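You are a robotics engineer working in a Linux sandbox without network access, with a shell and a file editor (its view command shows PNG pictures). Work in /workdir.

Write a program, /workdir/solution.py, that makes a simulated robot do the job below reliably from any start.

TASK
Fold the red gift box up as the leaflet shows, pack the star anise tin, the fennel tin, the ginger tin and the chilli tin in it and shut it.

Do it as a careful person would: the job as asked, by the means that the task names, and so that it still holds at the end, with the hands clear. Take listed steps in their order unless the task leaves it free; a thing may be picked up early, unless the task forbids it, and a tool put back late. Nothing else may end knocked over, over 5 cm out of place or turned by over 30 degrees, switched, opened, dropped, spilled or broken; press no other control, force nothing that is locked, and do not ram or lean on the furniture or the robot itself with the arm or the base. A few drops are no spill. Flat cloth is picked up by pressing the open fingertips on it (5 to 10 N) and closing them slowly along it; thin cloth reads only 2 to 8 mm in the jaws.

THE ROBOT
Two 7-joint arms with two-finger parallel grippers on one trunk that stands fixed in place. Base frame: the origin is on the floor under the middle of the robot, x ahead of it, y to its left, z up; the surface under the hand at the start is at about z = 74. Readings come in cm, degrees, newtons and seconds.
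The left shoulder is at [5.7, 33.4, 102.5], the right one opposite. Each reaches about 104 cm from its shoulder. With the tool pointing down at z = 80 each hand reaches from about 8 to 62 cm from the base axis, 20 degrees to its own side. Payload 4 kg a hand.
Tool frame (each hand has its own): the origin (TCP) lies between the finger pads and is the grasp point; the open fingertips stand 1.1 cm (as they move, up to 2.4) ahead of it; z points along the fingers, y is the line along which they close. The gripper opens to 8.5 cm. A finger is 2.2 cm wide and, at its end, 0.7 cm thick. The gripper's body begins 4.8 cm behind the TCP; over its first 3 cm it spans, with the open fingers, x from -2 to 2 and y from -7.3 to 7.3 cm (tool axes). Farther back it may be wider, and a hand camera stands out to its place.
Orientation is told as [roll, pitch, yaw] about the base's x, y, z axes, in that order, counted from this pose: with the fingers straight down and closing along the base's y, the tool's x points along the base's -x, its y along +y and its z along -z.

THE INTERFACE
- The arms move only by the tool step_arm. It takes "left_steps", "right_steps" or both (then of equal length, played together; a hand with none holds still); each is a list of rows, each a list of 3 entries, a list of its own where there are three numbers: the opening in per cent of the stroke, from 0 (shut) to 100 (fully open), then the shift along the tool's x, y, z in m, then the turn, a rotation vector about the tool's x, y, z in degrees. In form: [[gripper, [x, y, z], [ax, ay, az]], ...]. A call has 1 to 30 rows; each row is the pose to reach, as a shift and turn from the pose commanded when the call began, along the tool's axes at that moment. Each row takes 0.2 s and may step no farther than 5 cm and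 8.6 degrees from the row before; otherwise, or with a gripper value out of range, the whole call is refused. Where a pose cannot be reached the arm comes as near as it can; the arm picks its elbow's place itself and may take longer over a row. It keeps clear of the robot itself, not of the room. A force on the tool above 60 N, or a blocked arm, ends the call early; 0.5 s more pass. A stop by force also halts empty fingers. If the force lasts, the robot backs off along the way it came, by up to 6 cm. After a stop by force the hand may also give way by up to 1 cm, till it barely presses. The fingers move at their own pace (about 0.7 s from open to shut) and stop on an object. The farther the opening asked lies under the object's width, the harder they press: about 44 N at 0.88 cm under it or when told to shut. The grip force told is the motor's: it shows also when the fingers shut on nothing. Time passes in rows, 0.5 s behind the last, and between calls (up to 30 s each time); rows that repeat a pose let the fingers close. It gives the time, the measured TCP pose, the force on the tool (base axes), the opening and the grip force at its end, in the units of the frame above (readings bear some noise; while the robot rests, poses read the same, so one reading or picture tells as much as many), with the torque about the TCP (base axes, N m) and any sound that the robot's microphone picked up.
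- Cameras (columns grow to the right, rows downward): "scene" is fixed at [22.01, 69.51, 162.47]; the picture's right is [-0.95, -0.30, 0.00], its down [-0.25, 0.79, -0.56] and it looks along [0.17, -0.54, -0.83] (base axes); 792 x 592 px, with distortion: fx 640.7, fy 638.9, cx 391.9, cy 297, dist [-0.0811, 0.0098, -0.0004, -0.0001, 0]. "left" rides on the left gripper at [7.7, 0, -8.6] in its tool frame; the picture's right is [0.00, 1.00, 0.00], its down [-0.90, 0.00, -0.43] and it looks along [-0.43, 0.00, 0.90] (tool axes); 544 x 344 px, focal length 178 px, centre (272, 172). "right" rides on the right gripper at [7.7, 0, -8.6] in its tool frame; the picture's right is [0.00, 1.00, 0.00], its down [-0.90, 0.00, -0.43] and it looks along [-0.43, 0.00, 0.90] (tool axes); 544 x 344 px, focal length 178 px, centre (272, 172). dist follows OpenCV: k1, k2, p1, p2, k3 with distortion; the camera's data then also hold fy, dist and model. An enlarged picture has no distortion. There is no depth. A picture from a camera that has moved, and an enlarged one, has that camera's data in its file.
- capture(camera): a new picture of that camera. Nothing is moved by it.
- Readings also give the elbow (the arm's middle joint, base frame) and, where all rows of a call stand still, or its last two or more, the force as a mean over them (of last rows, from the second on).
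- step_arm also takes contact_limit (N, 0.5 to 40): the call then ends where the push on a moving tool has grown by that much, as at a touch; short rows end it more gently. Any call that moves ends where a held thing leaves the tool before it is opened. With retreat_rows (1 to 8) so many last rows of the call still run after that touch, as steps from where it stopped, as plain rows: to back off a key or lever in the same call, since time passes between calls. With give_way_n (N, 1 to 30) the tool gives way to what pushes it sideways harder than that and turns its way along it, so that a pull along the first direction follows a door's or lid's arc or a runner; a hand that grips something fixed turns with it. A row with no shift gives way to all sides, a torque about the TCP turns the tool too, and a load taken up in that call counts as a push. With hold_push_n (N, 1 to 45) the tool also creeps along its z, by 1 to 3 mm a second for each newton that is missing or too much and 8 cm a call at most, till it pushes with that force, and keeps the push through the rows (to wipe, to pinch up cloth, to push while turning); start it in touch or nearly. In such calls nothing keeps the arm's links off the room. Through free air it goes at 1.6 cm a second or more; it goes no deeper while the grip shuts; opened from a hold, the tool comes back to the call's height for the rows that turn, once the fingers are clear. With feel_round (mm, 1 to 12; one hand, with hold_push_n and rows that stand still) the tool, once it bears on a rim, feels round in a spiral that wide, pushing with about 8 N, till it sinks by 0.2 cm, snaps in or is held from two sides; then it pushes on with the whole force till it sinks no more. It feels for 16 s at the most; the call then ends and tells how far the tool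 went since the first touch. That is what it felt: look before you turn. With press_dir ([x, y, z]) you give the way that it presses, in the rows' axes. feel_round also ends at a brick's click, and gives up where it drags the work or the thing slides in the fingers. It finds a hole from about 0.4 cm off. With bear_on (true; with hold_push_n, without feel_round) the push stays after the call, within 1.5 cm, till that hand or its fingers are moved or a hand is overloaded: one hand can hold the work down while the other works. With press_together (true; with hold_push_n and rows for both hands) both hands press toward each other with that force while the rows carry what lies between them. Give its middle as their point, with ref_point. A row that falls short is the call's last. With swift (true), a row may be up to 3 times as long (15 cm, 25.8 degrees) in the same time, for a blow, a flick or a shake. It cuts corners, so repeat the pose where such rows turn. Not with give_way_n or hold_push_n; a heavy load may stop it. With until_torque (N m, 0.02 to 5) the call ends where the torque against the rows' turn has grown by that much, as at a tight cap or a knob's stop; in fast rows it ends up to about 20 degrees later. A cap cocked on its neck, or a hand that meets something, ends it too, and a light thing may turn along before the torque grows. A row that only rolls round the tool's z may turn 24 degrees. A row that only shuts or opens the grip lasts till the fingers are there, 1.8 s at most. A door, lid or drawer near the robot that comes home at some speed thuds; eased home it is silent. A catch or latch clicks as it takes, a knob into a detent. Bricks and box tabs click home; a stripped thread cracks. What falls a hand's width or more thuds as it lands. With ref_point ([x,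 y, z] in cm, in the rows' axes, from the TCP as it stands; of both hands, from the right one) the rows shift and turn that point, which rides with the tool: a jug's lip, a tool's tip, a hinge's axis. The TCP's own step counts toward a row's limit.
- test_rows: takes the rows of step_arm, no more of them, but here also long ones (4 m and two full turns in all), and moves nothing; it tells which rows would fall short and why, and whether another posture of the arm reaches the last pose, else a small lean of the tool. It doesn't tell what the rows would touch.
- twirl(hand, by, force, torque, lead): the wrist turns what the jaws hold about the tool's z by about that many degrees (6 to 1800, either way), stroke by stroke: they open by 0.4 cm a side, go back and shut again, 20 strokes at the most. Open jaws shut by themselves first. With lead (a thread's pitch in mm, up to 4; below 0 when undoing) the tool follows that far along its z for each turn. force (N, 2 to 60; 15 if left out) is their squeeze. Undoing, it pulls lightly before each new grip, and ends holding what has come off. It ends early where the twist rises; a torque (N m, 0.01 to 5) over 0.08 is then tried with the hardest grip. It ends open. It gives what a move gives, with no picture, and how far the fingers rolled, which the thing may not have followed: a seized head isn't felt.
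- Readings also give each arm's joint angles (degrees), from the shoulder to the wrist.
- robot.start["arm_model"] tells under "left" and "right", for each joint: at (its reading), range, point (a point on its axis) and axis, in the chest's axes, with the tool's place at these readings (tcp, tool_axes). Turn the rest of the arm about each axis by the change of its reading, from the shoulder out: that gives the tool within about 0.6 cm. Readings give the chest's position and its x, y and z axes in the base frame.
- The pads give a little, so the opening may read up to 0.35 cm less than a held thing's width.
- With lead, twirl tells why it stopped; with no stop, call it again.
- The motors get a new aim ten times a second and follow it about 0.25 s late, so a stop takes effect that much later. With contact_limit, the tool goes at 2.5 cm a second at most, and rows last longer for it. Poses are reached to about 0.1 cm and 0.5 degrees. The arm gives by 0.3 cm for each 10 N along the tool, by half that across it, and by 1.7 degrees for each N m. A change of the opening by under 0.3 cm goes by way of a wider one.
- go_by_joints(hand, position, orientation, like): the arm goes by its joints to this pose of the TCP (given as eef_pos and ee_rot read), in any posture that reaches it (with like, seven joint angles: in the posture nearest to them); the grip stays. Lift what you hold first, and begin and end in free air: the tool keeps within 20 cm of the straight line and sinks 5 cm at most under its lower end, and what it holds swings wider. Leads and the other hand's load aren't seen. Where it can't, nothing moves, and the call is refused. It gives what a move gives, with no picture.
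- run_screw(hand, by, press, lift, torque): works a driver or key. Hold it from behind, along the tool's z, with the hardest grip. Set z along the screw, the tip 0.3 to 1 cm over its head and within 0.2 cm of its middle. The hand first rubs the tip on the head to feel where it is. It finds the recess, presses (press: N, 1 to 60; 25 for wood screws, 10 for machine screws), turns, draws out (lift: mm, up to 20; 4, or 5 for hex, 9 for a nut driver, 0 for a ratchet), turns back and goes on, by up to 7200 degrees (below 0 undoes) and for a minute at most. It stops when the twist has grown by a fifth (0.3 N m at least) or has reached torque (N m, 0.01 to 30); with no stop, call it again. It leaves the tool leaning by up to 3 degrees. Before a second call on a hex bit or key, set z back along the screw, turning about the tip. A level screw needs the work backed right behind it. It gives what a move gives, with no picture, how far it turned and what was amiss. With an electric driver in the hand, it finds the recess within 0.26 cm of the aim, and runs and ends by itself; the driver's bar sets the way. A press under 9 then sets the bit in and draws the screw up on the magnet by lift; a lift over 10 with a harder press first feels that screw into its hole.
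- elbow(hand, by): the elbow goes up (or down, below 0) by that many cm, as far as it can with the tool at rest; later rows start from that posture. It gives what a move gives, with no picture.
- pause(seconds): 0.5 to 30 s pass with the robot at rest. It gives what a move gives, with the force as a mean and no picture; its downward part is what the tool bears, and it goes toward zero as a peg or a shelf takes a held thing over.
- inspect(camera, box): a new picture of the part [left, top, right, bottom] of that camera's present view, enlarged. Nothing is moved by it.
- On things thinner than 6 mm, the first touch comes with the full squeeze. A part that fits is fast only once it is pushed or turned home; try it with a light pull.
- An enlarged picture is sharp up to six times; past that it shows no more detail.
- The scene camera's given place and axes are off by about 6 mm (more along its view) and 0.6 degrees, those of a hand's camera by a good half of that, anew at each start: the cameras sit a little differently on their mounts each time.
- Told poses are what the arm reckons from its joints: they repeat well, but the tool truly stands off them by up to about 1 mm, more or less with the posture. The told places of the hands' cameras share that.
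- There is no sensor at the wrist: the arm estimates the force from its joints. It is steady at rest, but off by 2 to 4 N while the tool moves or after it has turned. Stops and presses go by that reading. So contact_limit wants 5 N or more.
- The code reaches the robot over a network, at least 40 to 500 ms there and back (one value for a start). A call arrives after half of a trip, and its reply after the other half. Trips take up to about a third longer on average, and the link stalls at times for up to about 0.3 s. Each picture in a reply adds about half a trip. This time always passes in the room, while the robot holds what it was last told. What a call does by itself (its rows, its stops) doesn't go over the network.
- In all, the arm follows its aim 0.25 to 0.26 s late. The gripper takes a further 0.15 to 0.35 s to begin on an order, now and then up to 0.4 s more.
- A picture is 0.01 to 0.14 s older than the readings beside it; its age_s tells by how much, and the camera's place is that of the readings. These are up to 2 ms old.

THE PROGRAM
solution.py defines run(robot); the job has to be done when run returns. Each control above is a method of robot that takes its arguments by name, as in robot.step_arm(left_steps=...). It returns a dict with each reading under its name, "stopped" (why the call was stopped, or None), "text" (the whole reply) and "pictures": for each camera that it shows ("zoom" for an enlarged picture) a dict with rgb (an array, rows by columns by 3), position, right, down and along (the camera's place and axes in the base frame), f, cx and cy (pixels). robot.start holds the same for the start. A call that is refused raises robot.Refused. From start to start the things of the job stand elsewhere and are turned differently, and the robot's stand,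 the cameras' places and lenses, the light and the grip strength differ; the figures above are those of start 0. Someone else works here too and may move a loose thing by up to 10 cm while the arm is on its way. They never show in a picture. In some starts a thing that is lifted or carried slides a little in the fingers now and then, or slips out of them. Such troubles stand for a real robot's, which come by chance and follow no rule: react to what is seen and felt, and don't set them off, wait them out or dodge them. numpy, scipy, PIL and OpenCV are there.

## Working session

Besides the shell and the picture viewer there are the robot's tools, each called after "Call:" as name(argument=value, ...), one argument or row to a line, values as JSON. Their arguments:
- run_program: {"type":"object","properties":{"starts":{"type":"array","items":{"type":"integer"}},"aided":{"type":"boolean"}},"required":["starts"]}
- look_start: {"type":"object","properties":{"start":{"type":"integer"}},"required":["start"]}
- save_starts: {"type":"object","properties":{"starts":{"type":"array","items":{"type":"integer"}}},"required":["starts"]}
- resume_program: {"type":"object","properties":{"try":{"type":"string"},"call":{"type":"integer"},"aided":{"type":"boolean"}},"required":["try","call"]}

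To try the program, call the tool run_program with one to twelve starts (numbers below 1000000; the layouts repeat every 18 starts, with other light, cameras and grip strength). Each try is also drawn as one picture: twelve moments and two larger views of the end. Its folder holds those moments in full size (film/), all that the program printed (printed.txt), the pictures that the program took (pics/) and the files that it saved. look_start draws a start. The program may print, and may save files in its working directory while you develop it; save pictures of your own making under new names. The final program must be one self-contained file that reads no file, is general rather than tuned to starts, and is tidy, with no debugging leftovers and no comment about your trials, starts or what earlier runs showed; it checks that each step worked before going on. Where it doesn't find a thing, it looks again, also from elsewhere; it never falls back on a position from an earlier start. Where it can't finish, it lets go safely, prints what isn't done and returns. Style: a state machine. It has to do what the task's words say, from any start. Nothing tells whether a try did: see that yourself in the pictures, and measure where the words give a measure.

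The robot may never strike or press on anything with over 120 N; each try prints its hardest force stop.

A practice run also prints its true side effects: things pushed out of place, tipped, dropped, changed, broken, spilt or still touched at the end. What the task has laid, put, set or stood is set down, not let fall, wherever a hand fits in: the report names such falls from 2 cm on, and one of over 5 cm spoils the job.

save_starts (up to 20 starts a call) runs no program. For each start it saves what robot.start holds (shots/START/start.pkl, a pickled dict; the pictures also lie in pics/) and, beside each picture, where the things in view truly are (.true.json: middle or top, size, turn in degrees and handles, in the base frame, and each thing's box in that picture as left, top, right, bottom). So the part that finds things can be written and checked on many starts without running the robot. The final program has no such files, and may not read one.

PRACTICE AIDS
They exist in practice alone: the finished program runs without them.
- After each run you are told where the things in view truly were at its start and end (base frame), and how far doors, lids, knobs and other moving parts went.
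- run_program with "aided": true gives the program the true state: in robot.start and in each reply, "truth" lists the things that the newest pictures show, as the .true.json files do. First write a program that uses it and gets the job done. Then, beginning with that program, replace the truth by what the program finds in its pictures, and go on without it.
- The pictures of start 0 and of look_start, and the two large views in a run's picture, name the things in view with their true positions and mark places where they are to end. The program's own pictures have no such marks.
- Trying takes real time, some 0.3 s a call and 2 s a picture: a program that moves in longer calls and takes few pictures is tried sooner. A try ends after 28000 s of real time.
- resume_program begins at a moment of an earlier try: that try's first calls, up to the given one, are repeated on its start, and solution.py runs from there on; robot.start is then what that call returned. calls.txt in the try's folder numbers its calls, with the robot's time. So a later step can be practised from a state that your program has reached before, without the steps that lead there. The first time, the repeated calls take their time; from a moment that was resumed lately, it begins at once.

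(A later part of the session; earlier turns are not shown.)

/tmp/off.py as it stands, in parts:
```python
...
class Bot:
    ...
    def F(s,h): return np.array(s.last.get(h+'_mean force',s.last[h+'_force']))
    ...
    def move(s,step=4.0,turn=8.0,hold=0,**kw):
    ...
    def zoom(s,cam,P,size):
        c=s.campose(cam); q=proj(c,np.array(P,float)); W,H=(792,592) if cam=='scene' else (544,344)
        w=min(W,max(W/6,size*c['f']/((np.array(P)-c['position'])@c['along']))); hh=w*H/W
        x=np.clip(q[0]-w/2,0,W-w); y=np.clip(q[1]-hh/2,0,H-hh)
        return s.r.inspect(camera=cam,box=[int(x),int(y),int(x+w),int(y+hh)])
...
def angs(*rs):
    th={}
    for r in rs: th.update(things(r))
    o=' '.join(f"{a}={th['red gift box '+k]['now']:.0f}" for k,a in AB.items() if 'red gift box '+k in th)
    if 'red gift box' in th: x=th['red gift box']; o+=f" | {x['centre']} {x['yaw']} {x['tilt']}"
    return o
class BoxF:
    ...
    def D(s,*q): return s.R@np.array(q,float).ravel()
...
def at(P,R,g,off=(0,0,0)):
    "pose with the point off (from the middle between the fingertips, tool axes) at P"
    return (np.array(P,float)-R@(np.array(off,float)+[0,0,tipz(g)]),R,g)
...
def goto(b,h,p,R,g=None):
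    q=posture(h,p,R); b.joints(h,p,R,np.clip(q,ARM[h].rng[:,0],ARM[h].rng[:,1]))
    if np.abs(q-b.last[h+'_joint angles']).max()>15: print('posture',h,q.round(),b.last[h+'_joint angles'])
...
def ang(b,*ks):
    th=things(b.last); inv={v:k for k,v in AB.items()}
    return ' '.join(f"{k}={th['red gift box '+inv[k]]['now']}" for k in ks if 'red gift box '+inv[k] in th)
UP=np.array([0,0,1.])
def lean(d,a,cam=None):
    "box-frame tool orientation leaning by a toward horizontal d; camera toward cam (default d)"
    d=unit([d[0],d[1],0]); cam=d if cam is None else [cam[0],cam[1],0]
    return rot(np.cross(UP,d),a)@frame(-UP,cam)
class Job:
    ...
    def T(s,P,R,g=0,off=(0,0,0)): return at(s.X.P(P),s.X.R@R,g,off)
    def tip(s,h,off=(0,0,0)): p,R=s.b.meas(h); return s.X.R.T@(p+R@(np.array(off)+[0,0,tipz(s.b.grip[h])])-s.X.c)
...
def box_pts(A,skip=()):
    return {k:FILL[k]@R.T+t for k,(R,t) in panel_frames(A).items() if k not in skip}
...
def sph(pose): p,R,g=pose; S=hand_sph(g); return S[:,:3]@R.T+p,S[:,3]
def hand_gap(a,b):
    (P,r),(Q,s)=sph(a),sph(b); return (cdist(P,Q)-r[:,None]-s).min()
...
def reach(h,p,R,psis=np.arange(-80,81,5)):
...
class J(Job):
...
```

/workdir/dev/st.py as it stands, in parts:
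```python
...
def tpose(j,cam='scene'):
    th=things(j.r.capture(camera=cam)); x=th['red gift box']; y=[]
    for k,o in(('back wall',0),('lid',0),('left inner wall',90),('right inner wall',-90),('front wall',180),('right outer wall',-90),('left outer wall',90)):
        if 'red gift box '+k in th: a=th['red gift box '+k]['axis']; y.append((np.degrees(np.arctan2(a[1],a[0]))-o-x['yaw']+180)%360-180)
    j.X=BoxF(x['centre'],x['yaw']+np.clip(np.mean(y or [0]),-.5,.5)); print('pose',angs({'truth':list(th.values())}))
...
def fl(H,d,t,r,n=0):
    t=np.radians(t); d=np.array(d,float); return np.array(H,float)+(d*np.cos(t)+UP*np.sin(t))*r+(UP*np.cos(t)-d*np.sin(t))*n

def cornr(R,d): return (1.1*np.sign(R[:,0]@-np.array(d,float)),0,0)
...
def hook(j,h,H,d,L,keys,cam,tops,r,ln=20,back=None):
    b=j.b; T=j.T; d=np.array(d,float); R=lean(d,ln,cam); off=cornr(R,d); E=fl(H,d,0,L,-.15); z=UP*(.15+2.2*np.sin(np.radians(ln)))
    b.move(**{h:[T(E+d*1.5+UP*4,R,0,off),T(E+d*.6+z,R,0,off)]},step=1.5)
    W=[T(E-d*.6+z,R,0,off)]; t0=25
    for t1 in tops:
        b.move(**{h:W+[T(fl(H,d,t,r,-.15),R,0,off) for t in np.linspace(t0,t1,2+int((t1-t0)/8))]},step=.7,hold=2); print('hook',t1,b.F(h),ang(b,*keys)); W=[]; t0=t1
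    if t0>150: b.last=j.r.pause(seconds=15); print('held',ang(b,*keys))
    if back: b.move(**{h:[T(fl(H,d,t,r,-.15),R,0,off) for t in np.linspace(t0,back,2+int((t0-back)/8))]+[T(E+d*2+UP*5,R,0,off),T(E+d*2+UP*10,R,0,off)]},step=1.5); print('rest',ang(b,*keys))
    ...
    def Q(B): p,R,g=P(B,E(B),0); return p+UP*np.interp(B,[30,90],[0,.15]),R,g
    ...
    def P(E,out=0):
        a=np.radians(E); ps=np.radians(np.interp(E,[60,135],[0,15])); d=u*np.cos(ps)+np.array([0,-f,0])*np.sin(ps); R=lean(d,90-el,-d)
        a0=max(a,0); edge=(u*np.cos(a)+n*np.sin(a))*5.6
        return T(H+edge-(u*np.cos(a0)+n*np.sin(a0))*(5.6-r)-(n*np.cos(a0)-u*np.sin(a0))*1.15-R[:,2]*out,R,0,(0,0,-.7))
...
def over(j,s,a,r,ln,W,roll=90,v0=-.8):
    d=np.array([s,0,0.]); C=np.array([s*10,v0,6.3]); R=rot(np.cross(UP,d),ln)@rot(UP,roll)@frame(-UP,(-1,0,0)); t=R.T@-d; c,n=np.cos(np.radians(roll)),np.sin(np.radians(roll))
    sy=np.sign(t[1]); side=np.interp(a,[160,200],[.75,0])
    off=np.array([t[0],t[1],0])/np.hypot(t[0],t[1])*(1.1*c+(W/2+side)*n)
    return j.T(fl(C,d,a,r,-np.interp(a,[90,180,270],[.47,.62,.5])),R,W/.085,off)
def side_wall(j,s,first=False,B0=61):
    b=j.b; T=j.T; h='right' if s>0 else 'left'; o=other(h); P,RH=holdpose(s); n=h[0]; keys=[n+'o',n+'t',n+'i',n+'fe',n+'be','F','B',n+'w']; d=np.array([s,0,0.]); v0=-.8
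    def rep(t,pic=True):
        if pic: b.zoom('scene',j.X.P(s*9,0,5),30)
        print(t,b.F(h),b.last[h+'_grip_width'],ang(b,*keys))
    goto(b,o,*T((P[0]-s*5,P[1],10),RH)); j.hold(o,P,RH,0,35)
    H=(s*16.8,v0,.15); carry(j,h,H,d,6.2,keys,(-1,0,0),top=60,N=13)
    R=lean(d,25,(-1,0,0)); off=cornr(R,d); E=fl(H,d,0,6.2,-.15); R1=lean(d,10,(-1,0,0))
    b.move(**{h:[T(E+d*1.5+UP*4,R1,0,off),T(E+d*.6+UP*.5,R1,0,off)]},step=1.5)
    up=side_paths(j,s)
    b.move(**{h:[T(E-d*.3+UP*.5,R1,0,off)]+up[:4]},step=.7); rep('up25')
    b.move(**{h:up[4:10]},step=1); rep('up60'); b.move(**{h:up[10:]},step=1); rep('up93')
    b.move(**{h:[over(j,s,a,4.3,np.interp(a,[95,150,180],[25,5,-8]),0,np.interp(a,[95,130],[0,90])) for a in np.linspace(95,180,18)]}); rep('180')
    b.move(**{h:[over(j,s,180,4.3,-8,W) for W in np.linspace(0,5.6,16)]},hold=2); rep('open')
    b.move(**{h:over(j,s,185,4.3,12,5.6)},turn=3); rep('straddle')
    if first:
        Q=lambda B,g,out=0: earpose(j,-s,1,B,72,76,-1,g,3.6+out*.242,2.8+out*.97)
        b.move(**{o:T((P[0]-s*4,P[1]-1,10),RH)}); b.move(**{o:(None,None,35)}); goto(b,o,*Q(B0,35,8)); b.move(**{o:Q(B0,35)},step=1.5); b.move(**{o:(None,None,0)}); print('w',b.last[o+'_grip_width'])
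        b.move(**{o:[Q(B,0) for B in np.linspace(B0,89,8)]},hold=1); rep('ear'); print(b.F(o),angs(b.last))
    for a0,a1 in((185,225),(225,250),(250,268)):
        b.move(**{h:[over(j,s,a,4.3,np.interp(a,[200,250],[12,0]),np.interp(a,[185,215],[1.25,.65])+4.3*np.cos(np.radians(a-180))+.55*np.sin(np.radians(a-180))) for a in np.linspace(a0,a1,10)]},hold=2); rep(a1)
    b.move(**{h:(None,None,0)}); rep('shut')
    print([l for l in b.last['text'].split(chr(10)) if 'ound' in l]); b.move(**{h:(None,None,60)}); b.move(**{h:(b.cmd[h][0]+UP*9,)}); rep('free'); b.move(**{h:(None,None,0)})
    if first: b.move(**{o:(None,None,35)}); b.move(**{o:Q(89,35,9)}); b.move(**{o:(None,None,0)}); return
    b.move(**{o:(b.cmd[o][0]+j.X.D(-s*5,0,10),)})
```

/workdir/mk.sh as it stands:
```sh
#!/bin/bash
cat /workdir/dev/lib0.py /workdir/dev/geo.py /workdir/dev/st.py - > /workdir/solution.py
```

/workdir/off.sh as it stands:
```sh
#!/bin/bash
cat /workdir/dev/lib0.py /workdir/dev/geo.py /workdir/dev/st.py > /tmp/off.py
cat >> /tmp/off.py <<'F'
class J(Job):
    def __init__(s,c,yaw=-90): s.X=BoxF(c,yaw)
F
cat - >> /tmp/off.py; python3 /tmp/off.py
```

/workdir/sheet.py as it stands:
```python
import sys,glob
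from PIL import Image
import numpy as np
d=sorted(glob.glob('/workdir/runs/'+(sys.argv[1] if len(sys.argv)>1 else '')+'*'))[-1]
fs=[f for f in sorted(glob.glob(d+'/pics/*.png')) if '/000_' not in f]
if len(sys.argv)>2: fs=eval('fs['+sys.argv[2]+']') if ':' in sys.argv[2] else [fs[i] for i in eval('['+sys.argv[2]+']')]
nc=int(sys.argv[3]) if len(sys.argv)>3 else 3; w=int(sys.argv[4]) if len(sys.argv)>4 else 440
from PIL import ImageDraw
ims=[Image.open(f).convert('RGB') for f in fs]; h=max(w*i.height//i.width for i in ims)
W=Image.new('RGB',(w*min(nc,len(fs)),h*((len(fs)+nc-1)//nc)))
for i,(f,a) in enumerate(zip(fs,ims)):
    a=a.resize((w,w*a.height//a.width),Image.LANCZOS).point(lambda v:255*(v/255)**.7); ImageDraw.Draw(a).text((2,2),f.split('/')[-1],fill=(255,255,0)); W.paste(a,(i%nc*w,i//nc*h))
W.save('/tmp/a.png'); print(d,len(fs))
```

Call:
resume_program(
  try="026_start2",
  call=140,
  aided=true,
)

```text
start 2: the program ran to its end; ended at 365 s after 15 calls; force stops 0; side effects: gift box left back ear is still touched; gift box right side is still touched; gift box right inner is still touched; picture: runs/028_start2/film.png
truly, at the start (base frame, cm): red gift box middle [33.5, 16.3, 74.1], turned -82.0 degrees; star anise tin middle [32.7, -30.1, 76.0], turned -170.0 degrees; red gift box inside top [33.9, 16.3, 74.3], turned -82.0 degrees; fennel tin middle [38.6, -25.1, 76.0], turned -145.0 degrees; ginger tin middle [27.6, -24.2, 76.0], turned -120.0 degrees; chilli tin middle [33.6, -19.2, 76.0], turned -95.0 degrees; red gift box right lid wing middle [53.3, 7.5, 74.1], turned to 0.0 degrees (shut 90.0, open 0.0); red gift box right back ear middle [44.3, 5.0, 74.1], turned to 0.0 degrees (shut 90.0, open 0.0); red gift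 box lid middle [51.6, 18.9, 74.1], turned to -0.0 degrees (shut 90.0, open 0.0); red gift box tuck flap middle [60.2, 20.1, 74.1], turned to -0.0 degrees (shut 90.0, open 0.0); red gift box back wall middle [42.6, 17.6, 74.1], turned to -0.0 degrees (shut 90.0, open 0.0); leaflet middle [77.8, 21.2, 87.3], turned -85.0 degrees; red t-shirt middle [63.8, -33.2, 78.8], its own corners (two of the hem, then the upper outer ends) [[73.2, -32.4, 74.7], [62.8, -35.1, 74.6], [71.9, -20.3, 75.6], [70.7, -39.2, 74.5]], the middle of its top edge [52.8, -30.0, 74.9], 12% lying open; red gift box right outer wall middle [35.4, 3.0, 74.1], turned to 0.0 degrees (shut 90.0, open 0.0); red gift box right wall top middle [35.9, -0.3, 74.1], turned to 0.0 degrees (shut 90.0, open 0.0); spice tray middle [33.1, -24.6, 74.6], turned -140.0 degrees
truly, at the end (base frame, cm): red gift box middle [44.2, 22.0, 74.3], turned -90.0 degrees; star anise tin middle [32.7, -30.1, 76.0], turned -170.0 degrees; red gift box inside top [44.6, 22.0, 74.4], turned -90.0 degrees; fennel tin middle [38.6, -25.1, 76.0], turned -145.0 degrees; ginger tin middle [27.6, -24.2, 76.0], turned -120.0 degrees; chilli tin middle [33.6, -19.2, 76.0], turned -95.0 degrees; red gift box right outer wall middle [44.1, 11.7, 77.4], turned to 90.4 degrees (shut 90.0, open 0.0); red gift box right inner wall middle [44.1, 12.4, 77.7], turned to 119.9 degrees (shut 90.0, open 0.0); red gift box left back ear middle [47.8, 32.9, 77.3], turned to 72.3 degrees (shut 90.0, open 0.0); red gift box right front ear middle [40.3, 12.1, 77.5], turned to 90.0 degrees (shut 90.0, open 0.0); red gift box right wall top middle [44.1, 12.1, 80.6], turned to 58.3 degrees (shut 90.0, open 0.0); red gift box right back ear middle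 [47.6, 12.0, 77.4], turned to 90.0 degrees (shut 90.0, open 0.0); red gift box left outer wall middle [44.2, 35.4, 74.3], turned to 0.6 degrees (shut 90.0, open 0.0); red gift box left front ear middle [40.2, 32.9, 77.4], turned to 72.6 degrees (shut 90.0, open 0.0); red gift box left wall top middle [44.2, 38.8, 74.3], turned to 0.0 degrees (shut 90.0, open 0.0); red gift box left lid wing middle [50.6, 33.5, 86.5], turned to 0.2 degrees (shut 90.0, open 0.0)
truly, parts that move: red gift box right lid wing turns from 90 (shut) to 0 (open) degrees: 0 at the start, 0 to 0 on the way, 0 at the end; red gift box right back ear turns from 90 (shut) to 0 (open) degrees: 0 at the start, 0 to 90 on the way, 90 at the end; red gift box lid turns from 90 (shut) to 0 (open) degrees: -0 at the start, -0 to -0 on the way, -0 at the end; red gift box tuck flap turns from 90 (shut) to 0 (open) degrees: -0 at the start, -0 to -0 on the way, -0 at the end; red gift box back wall turns from 90 (shut) to 0 (open) degrees: -0 at the start, -0 to -0 on the way, -0 at the end; red gift box right outer wall turns from 90 (shut) to 0 (open) degrees: 0 at the start, 0 to 90.5 on the way, 90.4 at the end; red gift box right wall top turns from 90 (shut) to 0 (open) degrees: 0 at the start, 0 to 62.6 on the way, 58.3 at the end; red gift box right inner wall turns from 90 (shut) to 0 (open) degrees: 121 at the start, 117.1 to 121.6 on the way, 119.9 at the end
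0 [-5.3 -5.6 27.2] 0.91 20.1 [ 9.99 -0.78  1.67] ro=90.4 rt=60.7 ri=118.9
1 [-5.4 -7.4 28.5] 0.91 19.7 [ 9.98 -0.72  1.33] ro=90.4 rt=61.1 ri=118.5
2 [-4.  -7.  27.4] 0.91 19.7 [ 9.96 -0.66  0.98] ro=90.4 rt=61.5 ri=118.1
3 [-3.2 -7.  27.6] 0.91 20.1 [ 9.96 -0.59  0.57] ro=90.3 rt=62.1 ri=117.6
4 [-3.9 -8.8 29.5] 0.91 19.8 [ 9.96 -0.57  0.33] ro=90.3 rt=62.6 ri=117.1
end [-3.9 -8.8 29.5] 0.91 19.8 [ 9.96 -0.57  0.33] ro=90.3 rt=62.6 ri=117.1
back [1.1 0.9 1.4] 0.96 19.5 [10.09 -0.9   0.94] ro=90.3 rt=61.8 ri=117.9
5 [1.12 1.41 1.44] 0.96 11.1 [10.09 -0.88  0.98] ro=90.4 rt=61.2 ri=118.4
7 [1.14 1.83 1.69] 0.96 7.5 [10.1  -0.88  0.93] ro=90.4 rt=61.2 ri=118.4
9 [0.94 1.59 1.45] 0.96 4.8 [10.07 -0.91  0.98] ro=90.4 rt=61.1 ri=118.5
10 [ 0.23  1.1  -0.1 ] 0.96 2.5 [10.07 -0.92  0.92] ro=90.4 rt=61.0 ri=118.6
11 [-0.09  0.4   0.97] 0.91 11.5 [10.03 -0.91  0.94] ro=90.5 rt=57.9 ri=121.6
12 [-1.17  0.08  0.32] 1.04 1.8 [10.02 -0.88  0.98] ro=90.4 rt=58.3 ri=119.9
```

```bash
cd /workdir
grep -n capture runs/026_start2/calls.txt | tr '\n' ';'
python3 - <<'E'
s=open('dev/st.py').read()
a=s.index("    H=(s*16.8"); b=s.index("    b.move(**{h:[over(j,s,a,4.3,np.interp(a,[95,150")
s=s[:a]+"""    def U(t,r,ln): R=lean(d,ln,(-1,0,0)); return T(fl((s*10.32,v0,.15),d,t,r,-.23),R,0,cornr(R,d))
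    L=12.68; p,R,g=U(0,L+.8,0); goto(b,h,p+UP*8,R); b.move(**{h:(p+UP*.7,R,0)},step=2); b.move(**{h:[(p,),U(0,L-.4,0)]},step=.3,hold=1); rep('edge',False)
    b.move(**{h:[U(t,L-np.interp(t,[0,8,20],[.4,.65,1.7]),np.interp(t,[0,8],[0,45])) for t in(1,2,3,4,5,6,7,8)]},turn=5); rep('tilt')
    b.move(**{h:[U(t,L-np.interp(t,[0,8,20,40],[.4,.65,1.7,2.1]),np.interp(t,[30,70],[45,25])) for t in np.linspace(10,50,12)]}); rep('up50')
    b.move(**{h:[U(t,L-2.1,np.interp(t,[30,70],[45,25])) for t in np.linspace(50,93,10)]}); rep('up93')
"""+s[b:]
open('dev/st.py','w').write(s)
E
./mk.sh <<'E'
def run(robot):
    j=Job(robot,(44.0,22.1),-90); b=j.b; T=j.T
    tpose(j); side_wall(j,1,True); tpose(j)
E
```

```text
8:8 20.9 s capture;21:21 65.7 s capture;30:30 80.2 s capture;37:37 95.8 s capture;52:52 135.4 s capture;64:64 161.5 s capture;74:74 179.8 s capture;80:80 200.1 s capture;84:84 212.1 s capture;93:93 236.1 s capture;97:97 248.2 s capture;101:101 259.2 s capture;108:108 273.8 s capture;149:149 351.5 s capture;
```

Call:
resume_program(
  try="026_start2",
  call=101,
  aided=true,
)

```text
start 2: the program ran to its end; ended at 343 s after 42 calls; force stops 0; side effects: none; picture: runs/029_start2/film.png
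truly, at the start (base frame, cm): red gift box middle [33.5, 16.3, 74.1], turned -82.0 degrees; star anise tin middle [32.7, -30.1, 76.0], turned -170.0 degrees; red gift box inside top [33.9, 16.3, 74.3], turned -82.0 degrees; fennel tin middle [38.6, -25.1, 76.0], turned -145.0 degrees; ginger tin middle [27.6, -24.2, 76.0], turned -120.0 degrees; chilli tin middle [33.6, -19.2, 76.0], turned -95.0 degrees; red gift box right lid wing middle [53.3, 7.5, 74.1], turned to 0.0 degrees (shut 90.0, open 0.0); red gift box right back ear middle [44.3, 5.0, 74.1], turned to 0.0 degrees (shut 90.0, open 0.0); red gift box lid middle [51.6, 18.9, 74.1], turned to -0.0 degrees (shut 90.0, open 0.0); red gift box tuck flap middle [60.2, 20.1, 74.1], turned to -0.0 degrees (shut 90.0, open 0.0); red gift box back wall middle [42.6, 17.6, 74.1], turned to -0.0 degrees (shut 90.0, open 0.0); leaflet middle [77.8, 21.2, 87.3], turned -85.0 degrees; red t-shirt middle [63.8, -33.2, 78.8], its own corners (two of the hem, then the upper outer ends) [[73.2, -32.4, 74.7], [62.8, -35.1, 74.6], [71.9, -20.3, 75.6], [70.7, -39.2, 74.5]], the middle of its top edge [52.8, -30.0, 74.9], 12% lying open; red gift box right outer wall middle [35.4, 3.0, 74.1], turned to 0.0 degrees (shut 90.0, open 0.0); red gift box right wall top middle [35.9, -0.3, 74.1], turned to 0.0 degrees (shut 90.0, open 0.0); spice tray middle [33.1, -24.6, 74.6], turned -140.0 degrees
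truly, at the end (base frame, cm): red gift box middle [43.9, 22.3, 74.1], turned -91.0 degrees; star anise tin middle [32.7, -30.1, 76.0], turned -170.0 degrees; red gift box inside top [44.3, 22.3, 74.3], turned -91.0 degrees; fennel tin middle [38.6, -25.1, 76.0], turned -145.0 degrees; ginger tin middle [27.6, -24.2, 76.0], turned -120.0 degrees; chilli tin middle [33.6, -19.2, 76.0], turned -95.0 degrees; red gift box right front ear middle [40.2, 11.5, 77.1], turned to 73.3 degrees (shut 90.0, open 0.0); red gift box right back ear middle [48.8, 11.3, 77.9], turned to 69.9 degrees (shut 90.0, open 0.0); red gift box left lid wing middle [55.2, 33.6, 85.3], turned to 0.2 degrees (shut 90.0, open 0.0); red gift box left back ear middle [49.0, 33.2, 77.9], turned to 68.4 degrees (shut 90.0, open 0.0); red gift box left front ear middle [40.5, 33.1, 77.1], turned to 72.6 degrees (shut 90.0, open 0.0); red gift box right lid wing middle [54.9, 10.7, 85.3], turned to 0.2 degrees (shut 90.0, open 0.0); red gift box right outer wall middle [43.8, 8.9, 74.2], turned to 0.3 degrees (shut 90.0, open 0.0); red gift box left outer wall middle [44.1, 35.7, 74.2], turned to 0.1 degrees (shut 90.0, open 0.0); red gift box right wall top middle [43.7, 5.5, 74.2], turned to -0.6 degrees (shut 90.0, open 0.0); red gift box left wall top middle [44.1, 39.0, 74.2], turned to 0.0 degrees (shut 90.0, open 0.0)
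truly, parts that move: red gift box right lid wing turns from 90 (shut) to 0 (open) degrees: 0 at the start, 0 to 0.2 on the way, 0.2 at the end; red gift box right back ear turns from 90 (shut) to 0 (open) degrees: 0 at the start, -0.9 to 132.6 on the way, 69.9 at the end; red gift box lid turns from 90 (shut) to 0 (open) degrees: -0 at the start, -0.2 to -0 on the way, -0.2 at the end; red gift box tuck flap turns from 90 (shut) to 0 (open) degrees: -0 at the start, -0 to -0 on the way, -0 at the end; red gift box back wall turns from 90 (shut) to 0 (open) degrees: -0 at the start, -0 to 87.4 on the way, 66 at the end; red gift box right outer wall turns from 90 (shut) to 0 (open) degrees: 0 at the start, 0 to 0.3 on the way, 0.3 at the end; red gift box right wall top turns from 90 (shut) to 0 (open) degrees: 0 at the start, -0.6 to 7 on the way, -0.6 at the end; red gift box left inner wall turns from 90 (shut) to 0 (open) degrees: -0 at the start, -0 to -0 on the way, 0 at the end
pose F=88 lfe=73 lbe=68 rbe=71 lo=0 lt=0 ro=0 rt=-0 ri=0 lw=0 | [44.1, 22.1, 74.1] -90.0 0
edge [-0.5 -5.9  7.2] 0.0 ro=0.1 rt=-0.4 ri=0.3 rfe=73.3 F=88.3 B=59.8
tilt [ -2.8 -10.3   4.1] 0.0 ro=-0.0 rt=7.0 ri=7.2 rfe=73.3 F=88.3 B=59.8
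up50 [-0.4 -0.7  3.1] 0.0 ro=0.1 rt=-0.6 ri=23.2 rfe=73.3 rbe=70.6 F=88.3 B=59.8
up93 [-0.4  0.8  0.4] 0.0 ro=0.1 rt=-0.6 rfe=73.3 rbe=70.6 F=88.3 B=59.8
180 [0.3 0.4 0.9] 0.0 ro=0.1 rt=-0.6 rfe=73.3 rbe=70.6 F=88.3 B=59.8
open [0.23 0.56 1.24] 5.67 ro=0.1 rt=-0.6 rfe=73.3 rbe=70.6 F=88.3 B=59.8
straddle [-0.4  1.2  1.4] 5.67 ro=0.1 rt=-0.6 ri=23.2 rfe=73.3 rbe=70.6 F=88.3 B=59.8
w 0.29
ear [ 0.1 -0.5  1.5] 5.67 ro=0.2 rfe=73.1 rbe=70.5 rw=0.2
[ 0.8  0.6 -1.6] lfe=73 rfe=73 lbe=73 rbe=70 lo=0 lt=0 li=0 ro=0 lw=0 rw=0 | [44.0, 22.3, 74.2] -90.0 0
225 [-0.35  0.34  0.37] 4.08 ro=0.3 rt=-0.6 rfe=82.7 rbe=70.5 rw=0.2
250 [0.35 0.33 1.94] 2.68 ro=0.3 rt=-0.6 rfe=82.7 rbe=70.5
268 [-1.36 -0.1  -0.22] 1.4 ro=0.3 rt=-0.6 ri=23.1 rfe=82.0 rbe=69.9
shut [-0.24  0.83  0.53] 0.31 ro=0.3 rt=-0.6 ri=23.1 rfe=89.2 rbe=69.9
[]
free [-0.9  0.6  1.4] 5.12 rfe=73.3 rbe=69.9 B=87.4 rw=0.2
pose lfe=73 rfe=73 lbe=68 rbe=70 lo=0 lt=0 ro=0 rt=-1 lw=0 rw=0 | [43.9, 22.3, 74.1] -91.0 0
```

```bash
cd /workdir; ls runs/029_start2/pics | grep png | tr '\n' ' '; python3 sheet.py 029 1:3 2 700
```

```text
134_scene.png 135_scene.png 144_zoom.png 146_zoom.png 148_zoom.png 151_zoom.png 153_zoom.png 155_zoom.png 163_zoom.png 165_zoom.png 167_zoom.png 170_zoom.png 172_zoom.png 175_zoom.png 180_scene.png /workdir/runs/029_start2 2
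```

View /tmp/a.png

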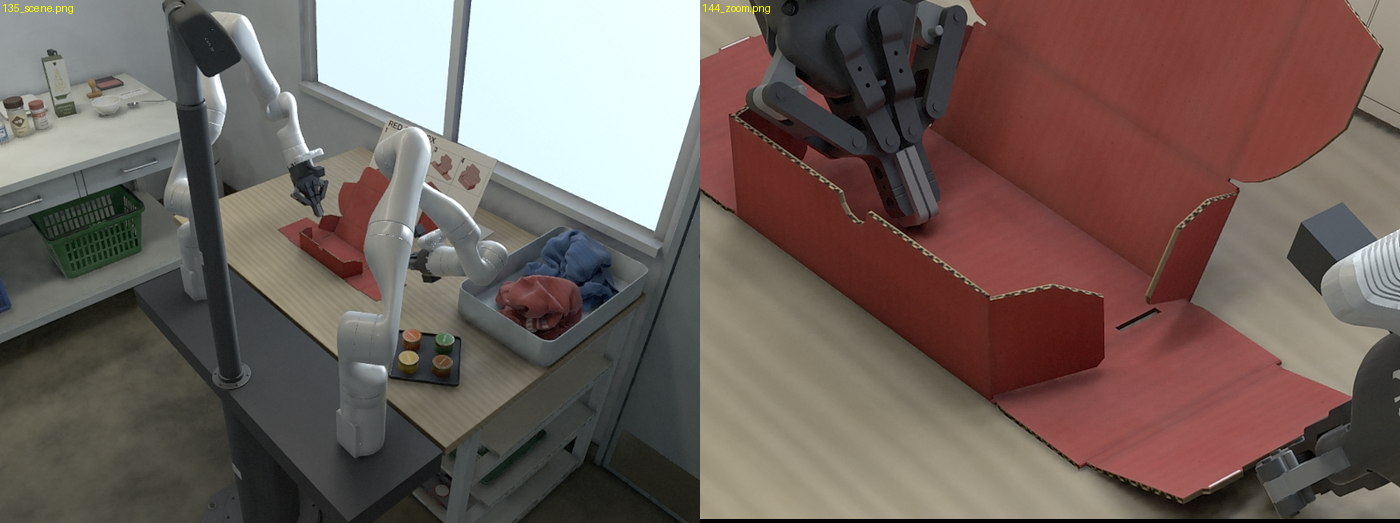

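```bash
cd /workdir
./mk.sh <<'E'
def run(robot):
    j=Job(robot,(44.2,22.1),-90); b=j.b; T=j.T; s=1; h='right'; b.grip[h]=0
    keys=['ro','rt','ri','F','B']
    def rep(t,pic=True):
        if pic: b.zoom('scene',j.X.P(s*9,0,5),24)
        print(t,b.F(h),b.last[h+'_grip_width'],b.last[h+'_grip_force'],j.tip(h),ang(b,*keys))
    b.move(right=(None,None,14)); rep('open')
    R=lean((0,-1),45,(0,-1)); Q=lambda w:T((10,3.3,w),R,14)
    b.move(right=Q(2.6),turn=5); rep('lean')
    for w in np.arange(2.2,-2,-.4):
        b.move(right=Q(w),step=.2,hold=1); rep(round(w,1),False)
        if b.F(h)[2]>32: break
    rep('end'); robot.capture(camera='left')
    b.move(right=Q(2.6)); b.move(right=(None,None,40)); b.move(right=T((10,0,10),R,40)); rep('free')
E
```

```text
(no output)
```

Call:
resume_program(
  try="026_start2",
  call=140,
  aided=true,
)

```text
start 2: the program ran to its end; ended at 357 s after 16 calls; force stops 0; side effects: gift box left back ear is still touched; picture: runs/030_start2/film.png
truly, at the start (base frame, cm): red gift box middle [33.5, 16.3, 74.1], turned -82.0 degrees; star anise tin middle [32.7, -30.1, 76.0], turned -170.0 degrees; red gift box inside top [33.9, 16.3, 74.3], turned -82.0 degrees; fennel tin middle [38.6, -25.1, 76.0], turned -145.0 degrees; ginger tin middle [27.6, -24.2, 76.0], turned -120.0 degrees; chilli tin middle [33.6, -19.2, 76.0], turned -95.0 degrees; red gift box right lid wing middle [53.3, 7.5, 74.1], turned to 0.0 degrees (shut 90.0, open 0.0); red gift box right back ear middle [44.3, 5.0, 74.1], turned to 0.0 degrees (shut 90.0, open 0.0); red gift box lid middle [51.6, 18.9, 74.1], turned to -0.0 degrees (shut 90.0, open 0.0); red gift box tuck flap middle [60.2, 20.1, 74.1], turned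 to -0.0 degrees (shut 90.0, open 0.0); red gift box back wall middle [42.6, 17.6, 74.1], turned to -0.0 degrees (shut 90.0, open 0.0); leaflet middle [77.8, 21.2, 87.3], turned -85.0 degrees; red t-shirt middle [63.8, -33.2, 78.8], its own corners (two of the hem, then the upper outer ends) [[73.2, -32.4, 74.7], [62.8, -35.1, 74.6], [71.9, -20.3, 75.6], [70.7, -39.2, 74.5]], the middle of its top edge [52.8, -30.0, 74.9], 12% lying open; red gift box right outer wall middle [35.4, 3.0, 74.1], turned to 0.0 degrees (shut 90.0, open 0.0); red gift box right wall top middle [35.9, -0.3, 74.1], turned to 0.0 degrees (shut 90.0, open 0.0); spice tray middle [33.1, -24.6, 74.6], turned -140.0 degrees
truly, at the end (base frame, cm): red gift box middle [44.2, 22.0, 74.2], turned -90.0 degrees; star anise tin middle [32.7, -30.1, 76.0], turned -170.0 degrees; red gift box inside top [44.6, 22.0, 74.4], turned -90.0 degrees; fennel tin middle [38.6, -25.1, 76.0], turned -145.0 degrees; ginger tin middle [27.6, -24.2, 76.0], turned -120.0 degrees; chilli tin middle [33.6, -19.2, 76.0], turned -95.0 degrees; red gift box left back ear middle [47.8, 32.9, 77.3], turned to 71.6 degrees (shut 90.0, open 0.0); red gift box right inner wall middle [44.2, 10.3, 80.9], turned to 75.2 degrees (shut 90.0, open 0.0); red gift box left outer wall middle [44.1, 35.4, 74.3], turned to 0.6 degrees (shut 90.0, open 0.0); red gift box left front ear middle [40.2, 32.8, 77.4], turned to 72.5 degrees (shut 90.0, open 0.0); red gift box left wall top middle [44.1, 38.8, 74.3], turned to 0.1 degrees (shut 90.0, open 0.0); red gift box right wall top middle [44.3, 7.7, 79.2], turned to 28.7 degrees (shut 90.0, open 0.0); red gift box left lid wing middle [50.6, 33.5, 86.5], turned to 0.2 degrees (shut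 90.0, open 0.0); red gift box right lid wing middle [50.8, 10.6, 86.5], turned to 0.2 degrees (shut 90.0, open 0.0); red gift box right front ear middle [40.5, 11.5, 77.4], turned to 81.0 degrees (shut 90.0, open 0.0); red gift box right outer wall middle [44.3, 9.7, 76.6], turned to 50.1 degrees (shut 90.0, open 0.0)
truly, parts that move: red gift box right lid wing turns from 90 (shut) to 0 (open) degrees: 0 at the start, 0 to 0.2 on the way, 0.2 at the end; red gift box right back ear turns from 90 (shut) to 0 (open) degrees: 0 at the start, 0 to 90 on the way, 89.7 at the end; red gift box lid turns from 90 (shut) to 0 (open) degrees: -0 at the start, -0 to -0 on the way, -0 at the end; red gift box tuck flap turns from 90 (shut) to 0 (open) degrees: -0 at the start, -0 to -0 on the way, -0 at the end; red gift box back wall turns from 90 (shut) to 0 (open) degrees: -0 at the start, -0 to -0 on the way, -0 at the end; red gift box right outer wall turns from 90 (shut) to 0 (open) degrees: 0 at the start, 0 to 90.4 on the way, 50.1 at the end; red gift box right wall top turns from 90 (shut) to 0 (open) degrees: 0 at the start, 0 to 58.5 on the way, 28.7 at the end; red gift box right inner wall turns from 90 (shut) to 0 (open) degrees: 121 at the start, 75.2 to 122.4 on the way, 75.2 at the end
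open [-1.16  1.64  1.16] 1.27 0.7 [ 9.98 -0.84  1.98] ro=90.3 rt=54.5 ri=120.1
lean [-3.6 -4.7  2.8] 1.43 5.2 [10.06  3.12  2.83] ro=90.4 rt=52.0 ri=122.4
2.2 [-4.9 -7.  10.4] 1.43 5.3 [10.05  3.14  2.81] ro=90.4 rt=52.4 ri=122.1
1.8 [-5.  -7.2 17.2] 1.43 5.0 [10.03  3.18  2.76] ro=90.4 rt=52.6 ri=122.1
1.4 [-5.4 -7.5 22.3] 1.48 5.3 [10.02  3.2   2.75] ro=90.4 rt=52.7 ri=122.0
1.0 [-7.5 -9.1 29.8] 1.43 5.2 [10.02  3.21  2.75] ro=90.4 rt=52.9 ri=121.9
0.6 [ -9.5 -11.3  36.8] 1.43 5.1 [10.01  3.22  2.74] ro=90.4 rt=53.2 ri=121.7
end [ -9.5 -11.3  36.8] 1.43 5.1 [10.01  3.22  2.74] ro=90.4 rt=53.2 ri=121.7
free [0.8 2.6 1. ] 3.41 0.1 [10.02 -0.05 10.1 ] ro=50.1 rt=28.7 ri=75.2
```

```bash
cd /workdir; python3 sheet.py 030 -5:-1 2 700
```

```text
/workdir/runs/030_start2 4
```

View /tmp/a.png

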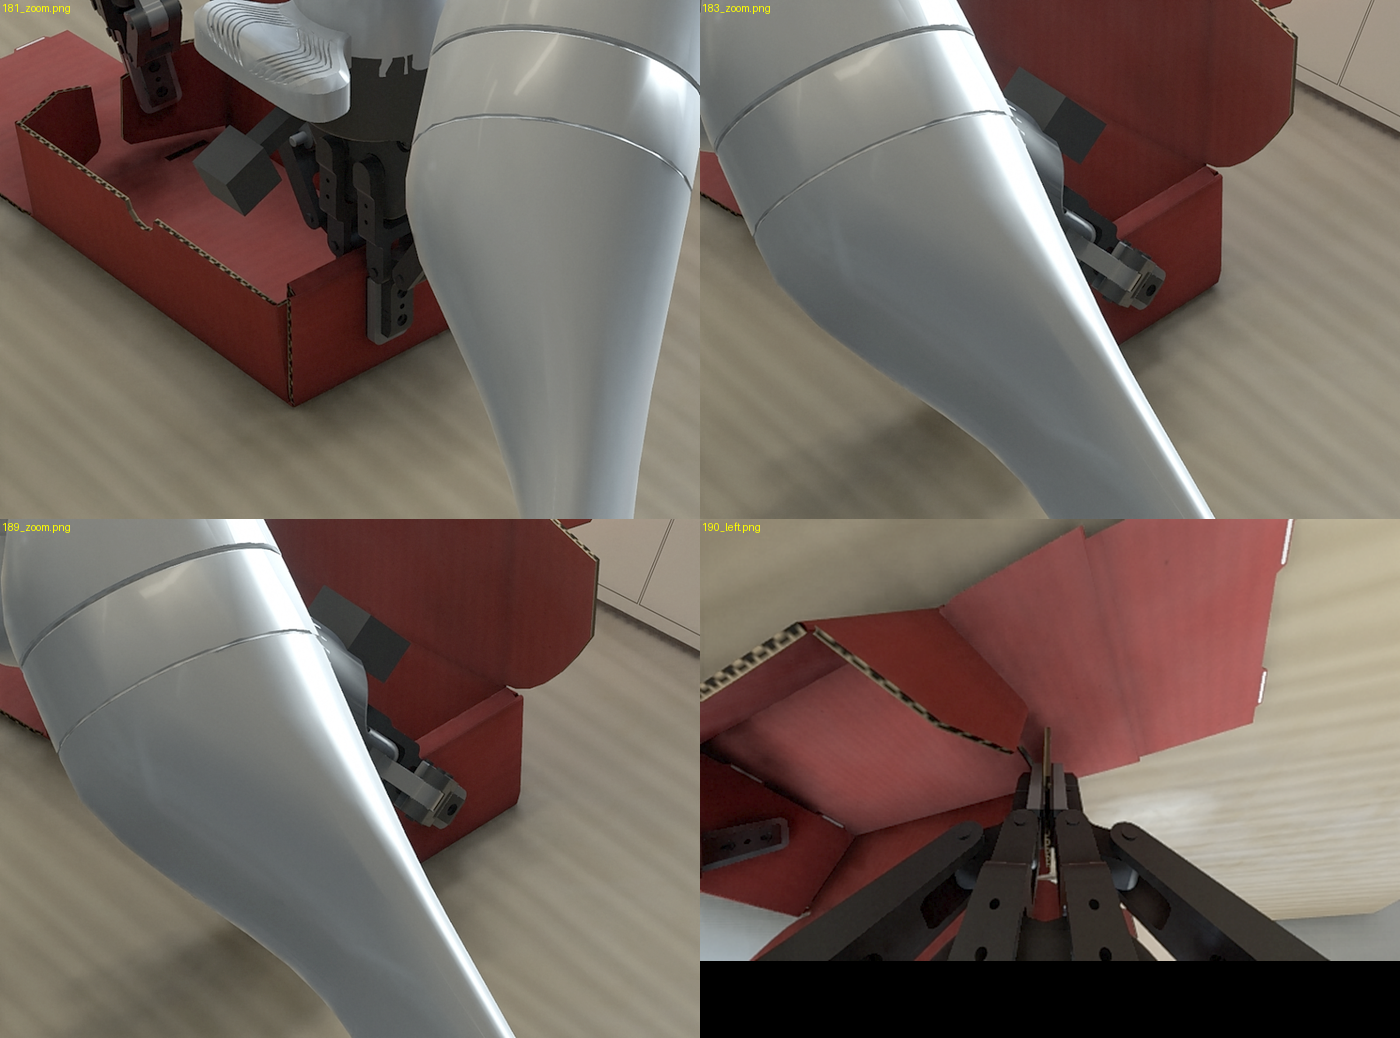

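```bash
cd /workdir; tail -9 runs/030_start2/calls.txt | tr '\n' ';'; ./mk.sh <<'E'
def run(robot):
    j=Job(robot,(44.2,22.1),-90); b=j.b; T=j.T; s=1; h='right'; b.grip[h]=14
    keys=['ro','rt','ri','F','B']
    print(angs(b.zoom('right',j.X.P(10,-5,6),9)))
    b.move(left=(None,None,35)); b.move(left=(b.cmd['left'][0]+j.X.D(0,-3,8),))
    R=lean((-1,-.2),60,(1,0)); goto(b,'left',*T((-4,-3,6),R,35)); print(angs(b.zoom('left',j.X.P(10,-2,6),16)))
    print(b.F(h),j.tip(h))
E
```

```text
148 350.8 s step_arm;149 352.0 s step_arm;150 353.2 s step_arm;151 353.4 s inspect;152 353.5 s capture;153 354.4 s step_arm;154 355.8 s step_arm;155 357.0 s step_arm;156 357.1 s inspect;
```

Call:
resume_program(
  try="030_start2",
  call=149,
  aided=true,
)

```text
start 2: the program ran to its end; ended at 359 s after 5 calls; force stops 0; side effects: gift box right side is still touched; gift box right roll is still touched; gift box right inner is still touched; picture: runs/031_start2/film.png
truly, at the start (base frame, cm): red gift box middle [33.5, 16.3, 74.1], turned -82.0 degrees; star anise tin middle [32.7, -30.1, 76.0], turned -170.0 degrees; red gift box inside top [33.9, 16.3, 74.3], turned -82.0 degrees; fennel tin middle [38.6, -25.1, 76.0], turned -145.0 degrees; ginger tin middle [27.6, -24.2, 76.0], turned -120.0 degrees; chilli tin middle [33.6, -19.2, 76.0], turned -95.0 degrees; red gift box right lid wing middle [53.3, 7.5, 74.1], turned to 0.0 degrees (shut 90.0, open 0.0); red gift box right back ear middle [44.3, 5.0, 74.1], turned to 0.0 degrees (shut 90.0, open 0.0); red gift box lid middle [51.6, 18.9, 74.1], turned to -0.0 degrees (shut 90.0, open 0.0); red gift box tuck flap middle [60.2, 20.1, 74.1], turned to -0.0 degrees (shut 90.0,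 open 0.0); red gift box back wall middle [42.6, 17.6, 74.1], turned to -0.0 degrees (shut 90.0, open 0.0); leaflet middle [77.8, 21.2, 87.3], turned -85.0 degrees; red t-shirt middle [63.8, -33.2, 78.8], its own corners (two of the hem, then the upper outer ends) [[73.2, -32.4, 74.7], [62.8, -35.1, 74.6], [71.9, -20.3, 75.6], [70.7, -39.2, 74.5]], the middle of its top edge [52.8, -30.0, 74.9], 12% lying open; red gift box right outer wall middle [35.4, 3.0, 74.1], turned to 0.0 degrees (shut 90.0, open 0.0); red gift box right wall top middle [35.9, -0.3, 74.1], turned to 0.0 degrees (shut 90.0, open 0.0); spice tray middle [33.1, -24.6, 74.6], turned -140.0 degrees
truly, at the end (base frame, cm): red gift box middle [46.4, 22.2, 74.2], turned -88.0 degrees; star anise tin middle [32.7, -30.1, 76.0], turned -170.0 degrees; red gift box inside top [46.8, 22.2, 74.3], turned -88.0 degrees; fennel tin middle [38.6, -25.1, 76.0], turned -145.0 degrees; ginger tin middle [27.6, -24.2, 76.0], turned -120.0 degrees; chilli tin middle [33.6, -19.2, 76.0], turned -95.0 degrees; red gift box right inner wall middle [46.7, 12.7, 77.6], turned to 116.0 degrees (shut 90.0, open 0.0); red gift box right outer wall middle [46.7, 11.9, 77.2], turned to 90.1 degrees (shut 90.0, open 0.0); red gift box right wall top middle [46.7, 12.2, 80.4], turned to 60.0 degrees (shut 90.0, open 0.0); red gift box right front ear middle [43.2, 12.1, 77.1], turned to 89.7 degrees (shut 90.0, open 0.0); red gift box right back ear middle [50.5, 12.3, 77.4], turned to 89.7 degrees (shut 90.0, open 0.0); red gift box left front ear middle [42.4, 32.9, 77.1], turned to 72.3 degrees (shut 90.0, open 0.0); red gift box front wall middle [40.1, 22.0, 77.2], turned to 89.0 degrees (shut 90.0, open 0.0);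 red gift box left back ear middle [50.0, 33.3, 77.4], turned to 68.3 degrees (shut 90.0, open 0.0); red gift box left outer wall middle [45.9, 35.6, 74.2], turned to 0.0 degrees (shut 90.0, open 0.0); red gift box right lid wing middle [54.5, 11.0, 86.3], turned to 0.2 degrees (shut 90.0, open 0.0)
truly, parts that move: red gift box right lid wing turns from 90 (shut) to 0 (open) degrees: 0 at the start, 0 to 0.2 on the way, 0.2 at the end; red gift box right back ear turns from 90 (shut) to 0 (open) degrees: 0 at the start, 0 to 90 on the way, 89.7 at the end; red gift box lid turns from 90 (shut) to 0 (open) degrees: -0 at the start, -0 to -0 on the way, -0 at the end; red gift box tuck flap turns from 90 (shut) to 0 (open) degrees: -0 at the start, -0 to -0 on the way, -0 at the end; red gift box back wall turns from 90 (shut) to 0 (open) degrees: -0 at the start, -0 to -0 on the way, -0 at the end; red gift box right outer wall turns from 90 (shut) to 0 (open) degrees: 0 at the start, 0 to 90.4 on the way, 90.1 at the end; red gift box right wall top turns from 90 (shut) to 0 (open) degrees: 0 at the start, 0 to 60.1 on the way, 60 at the end; red gift box right inner wall turns from 90 (shut) to 0 (open) degrees: 121 at the start, 115.9 to 122.4 on the way, 116 at the end
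lfe=73 rfe=90 lbe=68 rbe=90 lo=0 lt=0 ro=90 rt=53 ri=122 lw=0 | [45.5, 21.9, 74.2] -84.0 0
F=89 lfe=72 rfe=90 lbe=68 rbe=90 lo=0 ro=90 rt=60 ri=116 rw=0 | [46.4, 22.2, 74.2] -88.0 0
[1.4 1.8 2.7] [9.82 3.42 2.32]
```

```bash
cd /workdir; python3 sheet.py 031 -2: 2 700
```

```text
/workdir/runs/031_start2 2
```

View /tmp/a.png

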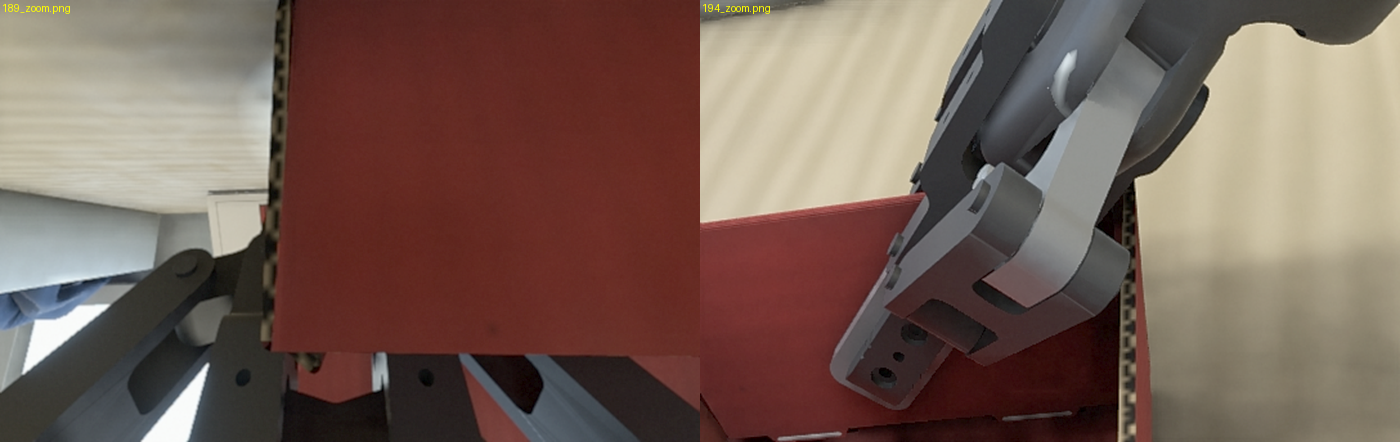

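```bash
cd /workdir
./off.sh <<'E'
from scipy.optimize import differential_evolution as de
j=J((46,22))
for s,h,o in((1,'right','left'),(-1,'left','right')):
  A=dict(F=86,B=88,lfe=90,lbe=90,rfe=90,rbe=90,ro=90,rt=60,ri=120,lo=90,lt=60,li=120)
  BP=box_pts(A); n=h[0]; allp=np.vstack(list(BP.values()))
  for vS,lS,lu in((-.8,0,0),(.3,0,0),(-2,15,0),(-3.5,0,0)):
    S=j.T((s*10,vS,1.2),lean((0,-1),lS,(0,-1)),11)
    def pose(x): return j.T((s*9.7,x[0],6.7+.6*np.sin(np.radians(x[2]))),lean((-s*np.cos(np.radians(x[1])),-np.sin(np.radians(x[1]))),x[2],(np.cos(np.radians(x[3])),np.sin(np.radians(x[3])))),0)
    def ev(x):
        p=pose(x); P,r=sph(p); P=(P-j.X.c)@j.X.R
        return hand_gap(p,S),(cdist(P[8:],allp)-r[8:,None]).min()-.15,reach(o,p[0],p[1],np.arange(-40,41,20))[0]
    def f(x): a,b,c=ev(x); return -min(a,b+.3,c/12,1.5)+x[2]*.005
    r=de(f,[(-5,5),(-30,90),(0,65),(-180,180)],maxiter=25,popsize=10,seed=1,polish=False)
    print(s,vS,lS,r.x.round(1),np.round(ev(r.x),1),'S reach',reach(h,S[0],S[1])[0])
E
```

```text
1 -0.8 0 [  -4.9   13.3   63.5 -148.6] [ 0.9  0.9 11. ] S reach 59
1 0.3 0 [-4.7  6.8 62.8 30. ] [ 1.3  1.1 17. ] S reach 57
1 -2 15 [  3.3  20.2  59.3 -72.1] [ 1.6  1.2 18. ] S reach 58
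1 -3.5 0 [  3.8  21.6  64.5 -54.9] [ 1.5  1.2 18. ] S reach 61
-1 -0.8 0 [ -5.   21.7  64.1 -36.4] [ 1.1  0.9 15. ] S reach 27
-1 0.3 0 [-4.7 12.1 63.  31. ] [ 1.4  1.  31. ] S reach 30
-1 -2 15 [   2.4   16.4   58.  -112.2] [ 1.5  1.3 39. ] S reach 10
-1 -3.5 0 [   3.9   22.8   64.8 -123.4] [ 1.5  1.3 23. ] S reach 23
```

```bash
cd /workdir; cat >> dev/st.py <<'E'
def sounds(b): return [l for l in b.last['text'].split(chr(10)) if 'ound' in l or 'click' in l]
def side_home(j,s,v0=-.8,F=30):
    b=j.b; T=j.T; h='right' if s>0 else 'left'; n=h[0]; keys=[n+'o',n+'t',n+'i',n+'fe',n+'be','F','B']; d=np.array([s,0,0.]); O=(s*10.32,v0,.15)
    def rep(t,pic=False):
        if pic: b.zoom('scene',j.X.P(s*9,0,5),24)
        print(t,b.F(h),b.last[h+'_grip_width'],j.tip(h),ang(b,*keys),sounds(b))
    Q=lambda t,r: T(fl(O,d,t,r),lean(d,90-t,-d))
    b.move(**{h:(None,None,0)}); b.move(**{h:[Q(70,13),Q(53,9)]}); b.move(**{h:Q(53,6.4)},step=.5,hold=1); rep('on',True)
    b.move(**{h:[Q(t,6.35) for t in np.linspace(53,96,10)]},hold=1); rep('up')
    for r in np.arange(5.9,3,-.4):
        b.move(**{h:T((s*9.6,v0,r+.15),lean(d,-8,-d))},step=.2,hold=1); rep(round(r,1))
        if b.F(h)[2]>F: break
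    rep('pressed',True)
    b.move(**{h:[Q(t,6.1) for t in np.linspace(96,55,10)]+[Q(55,10)]}); rep('rest',True)
def side_again(j,s,v0=-.8):
    b=j.b; T=j.T; h='right' if s>0 else 'left'; n=h[0]; keys=[n+'o',n+'t',n+'i',n+'fe',n+'be','F','B']; d=np.array([s,0,0.]); O=(s*10.32,v0,.15)
    def rep(t,pic=False):
        if pic: b.zoom('scene',j.X.P(s*9,0,5),24)
        print(t,b.F(h),b.last[h+'_grip_width'],j.tip(h),ang(b,*keys),sounds(b))
    p,R,g=over(j,s,185,4.3,12,5.6)
    b.move(**{h:[(p+j.X.D(s*4.6,0,4),R,g),(p+j.X.D(s*4.6,0,-.2),R,g)]},step=2)
    R2=over(j,s,185,4.3,25,5.6)[1]; off=(0,np.sign((j.X.R.T@R2).T@d)[1]*2.8,0)
    b.move(**{h:[at(j.X.P(fl(O,d,t,5,-.15)),R2,g,off) for t in np.linspace(40,88,8)]},step=1); rep('up')
    b.move(**{h:[over(j,s,a,4.3,np.interp(a,[200,250],[12,0]),np.interp(a,[185,215],[1.25,.65])+4.3*np.cos(np.radians(a-180))+.55*np.sin(np.radians(a-180))) for a in np.linspace(200,268,20)]},hold=2); rep('rolled',True)
    b.move(**{h:(None,None,0)}); rep('shut'); p=b.cmd[h][0]
    b.move(**{h:(p-UP*1.8,)},step=.2,hold=1); rep('drag'); b.move(**{h:(p,)})
    b.move(**{h:(None,None,60)}); b.move(**{h:(b.cmd[h][0]+UP*9,)}); rep('free',True); b.move(**{h:(None,None,0)})
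E
./mk.sh <<'E'
def run(robot):
    j=Job(robot,(44.2,22.1),-90); b=j.b; b.grip['left']=0
    side_home(j,1); side_again(j,1)
E
```

```text
(no output)
```

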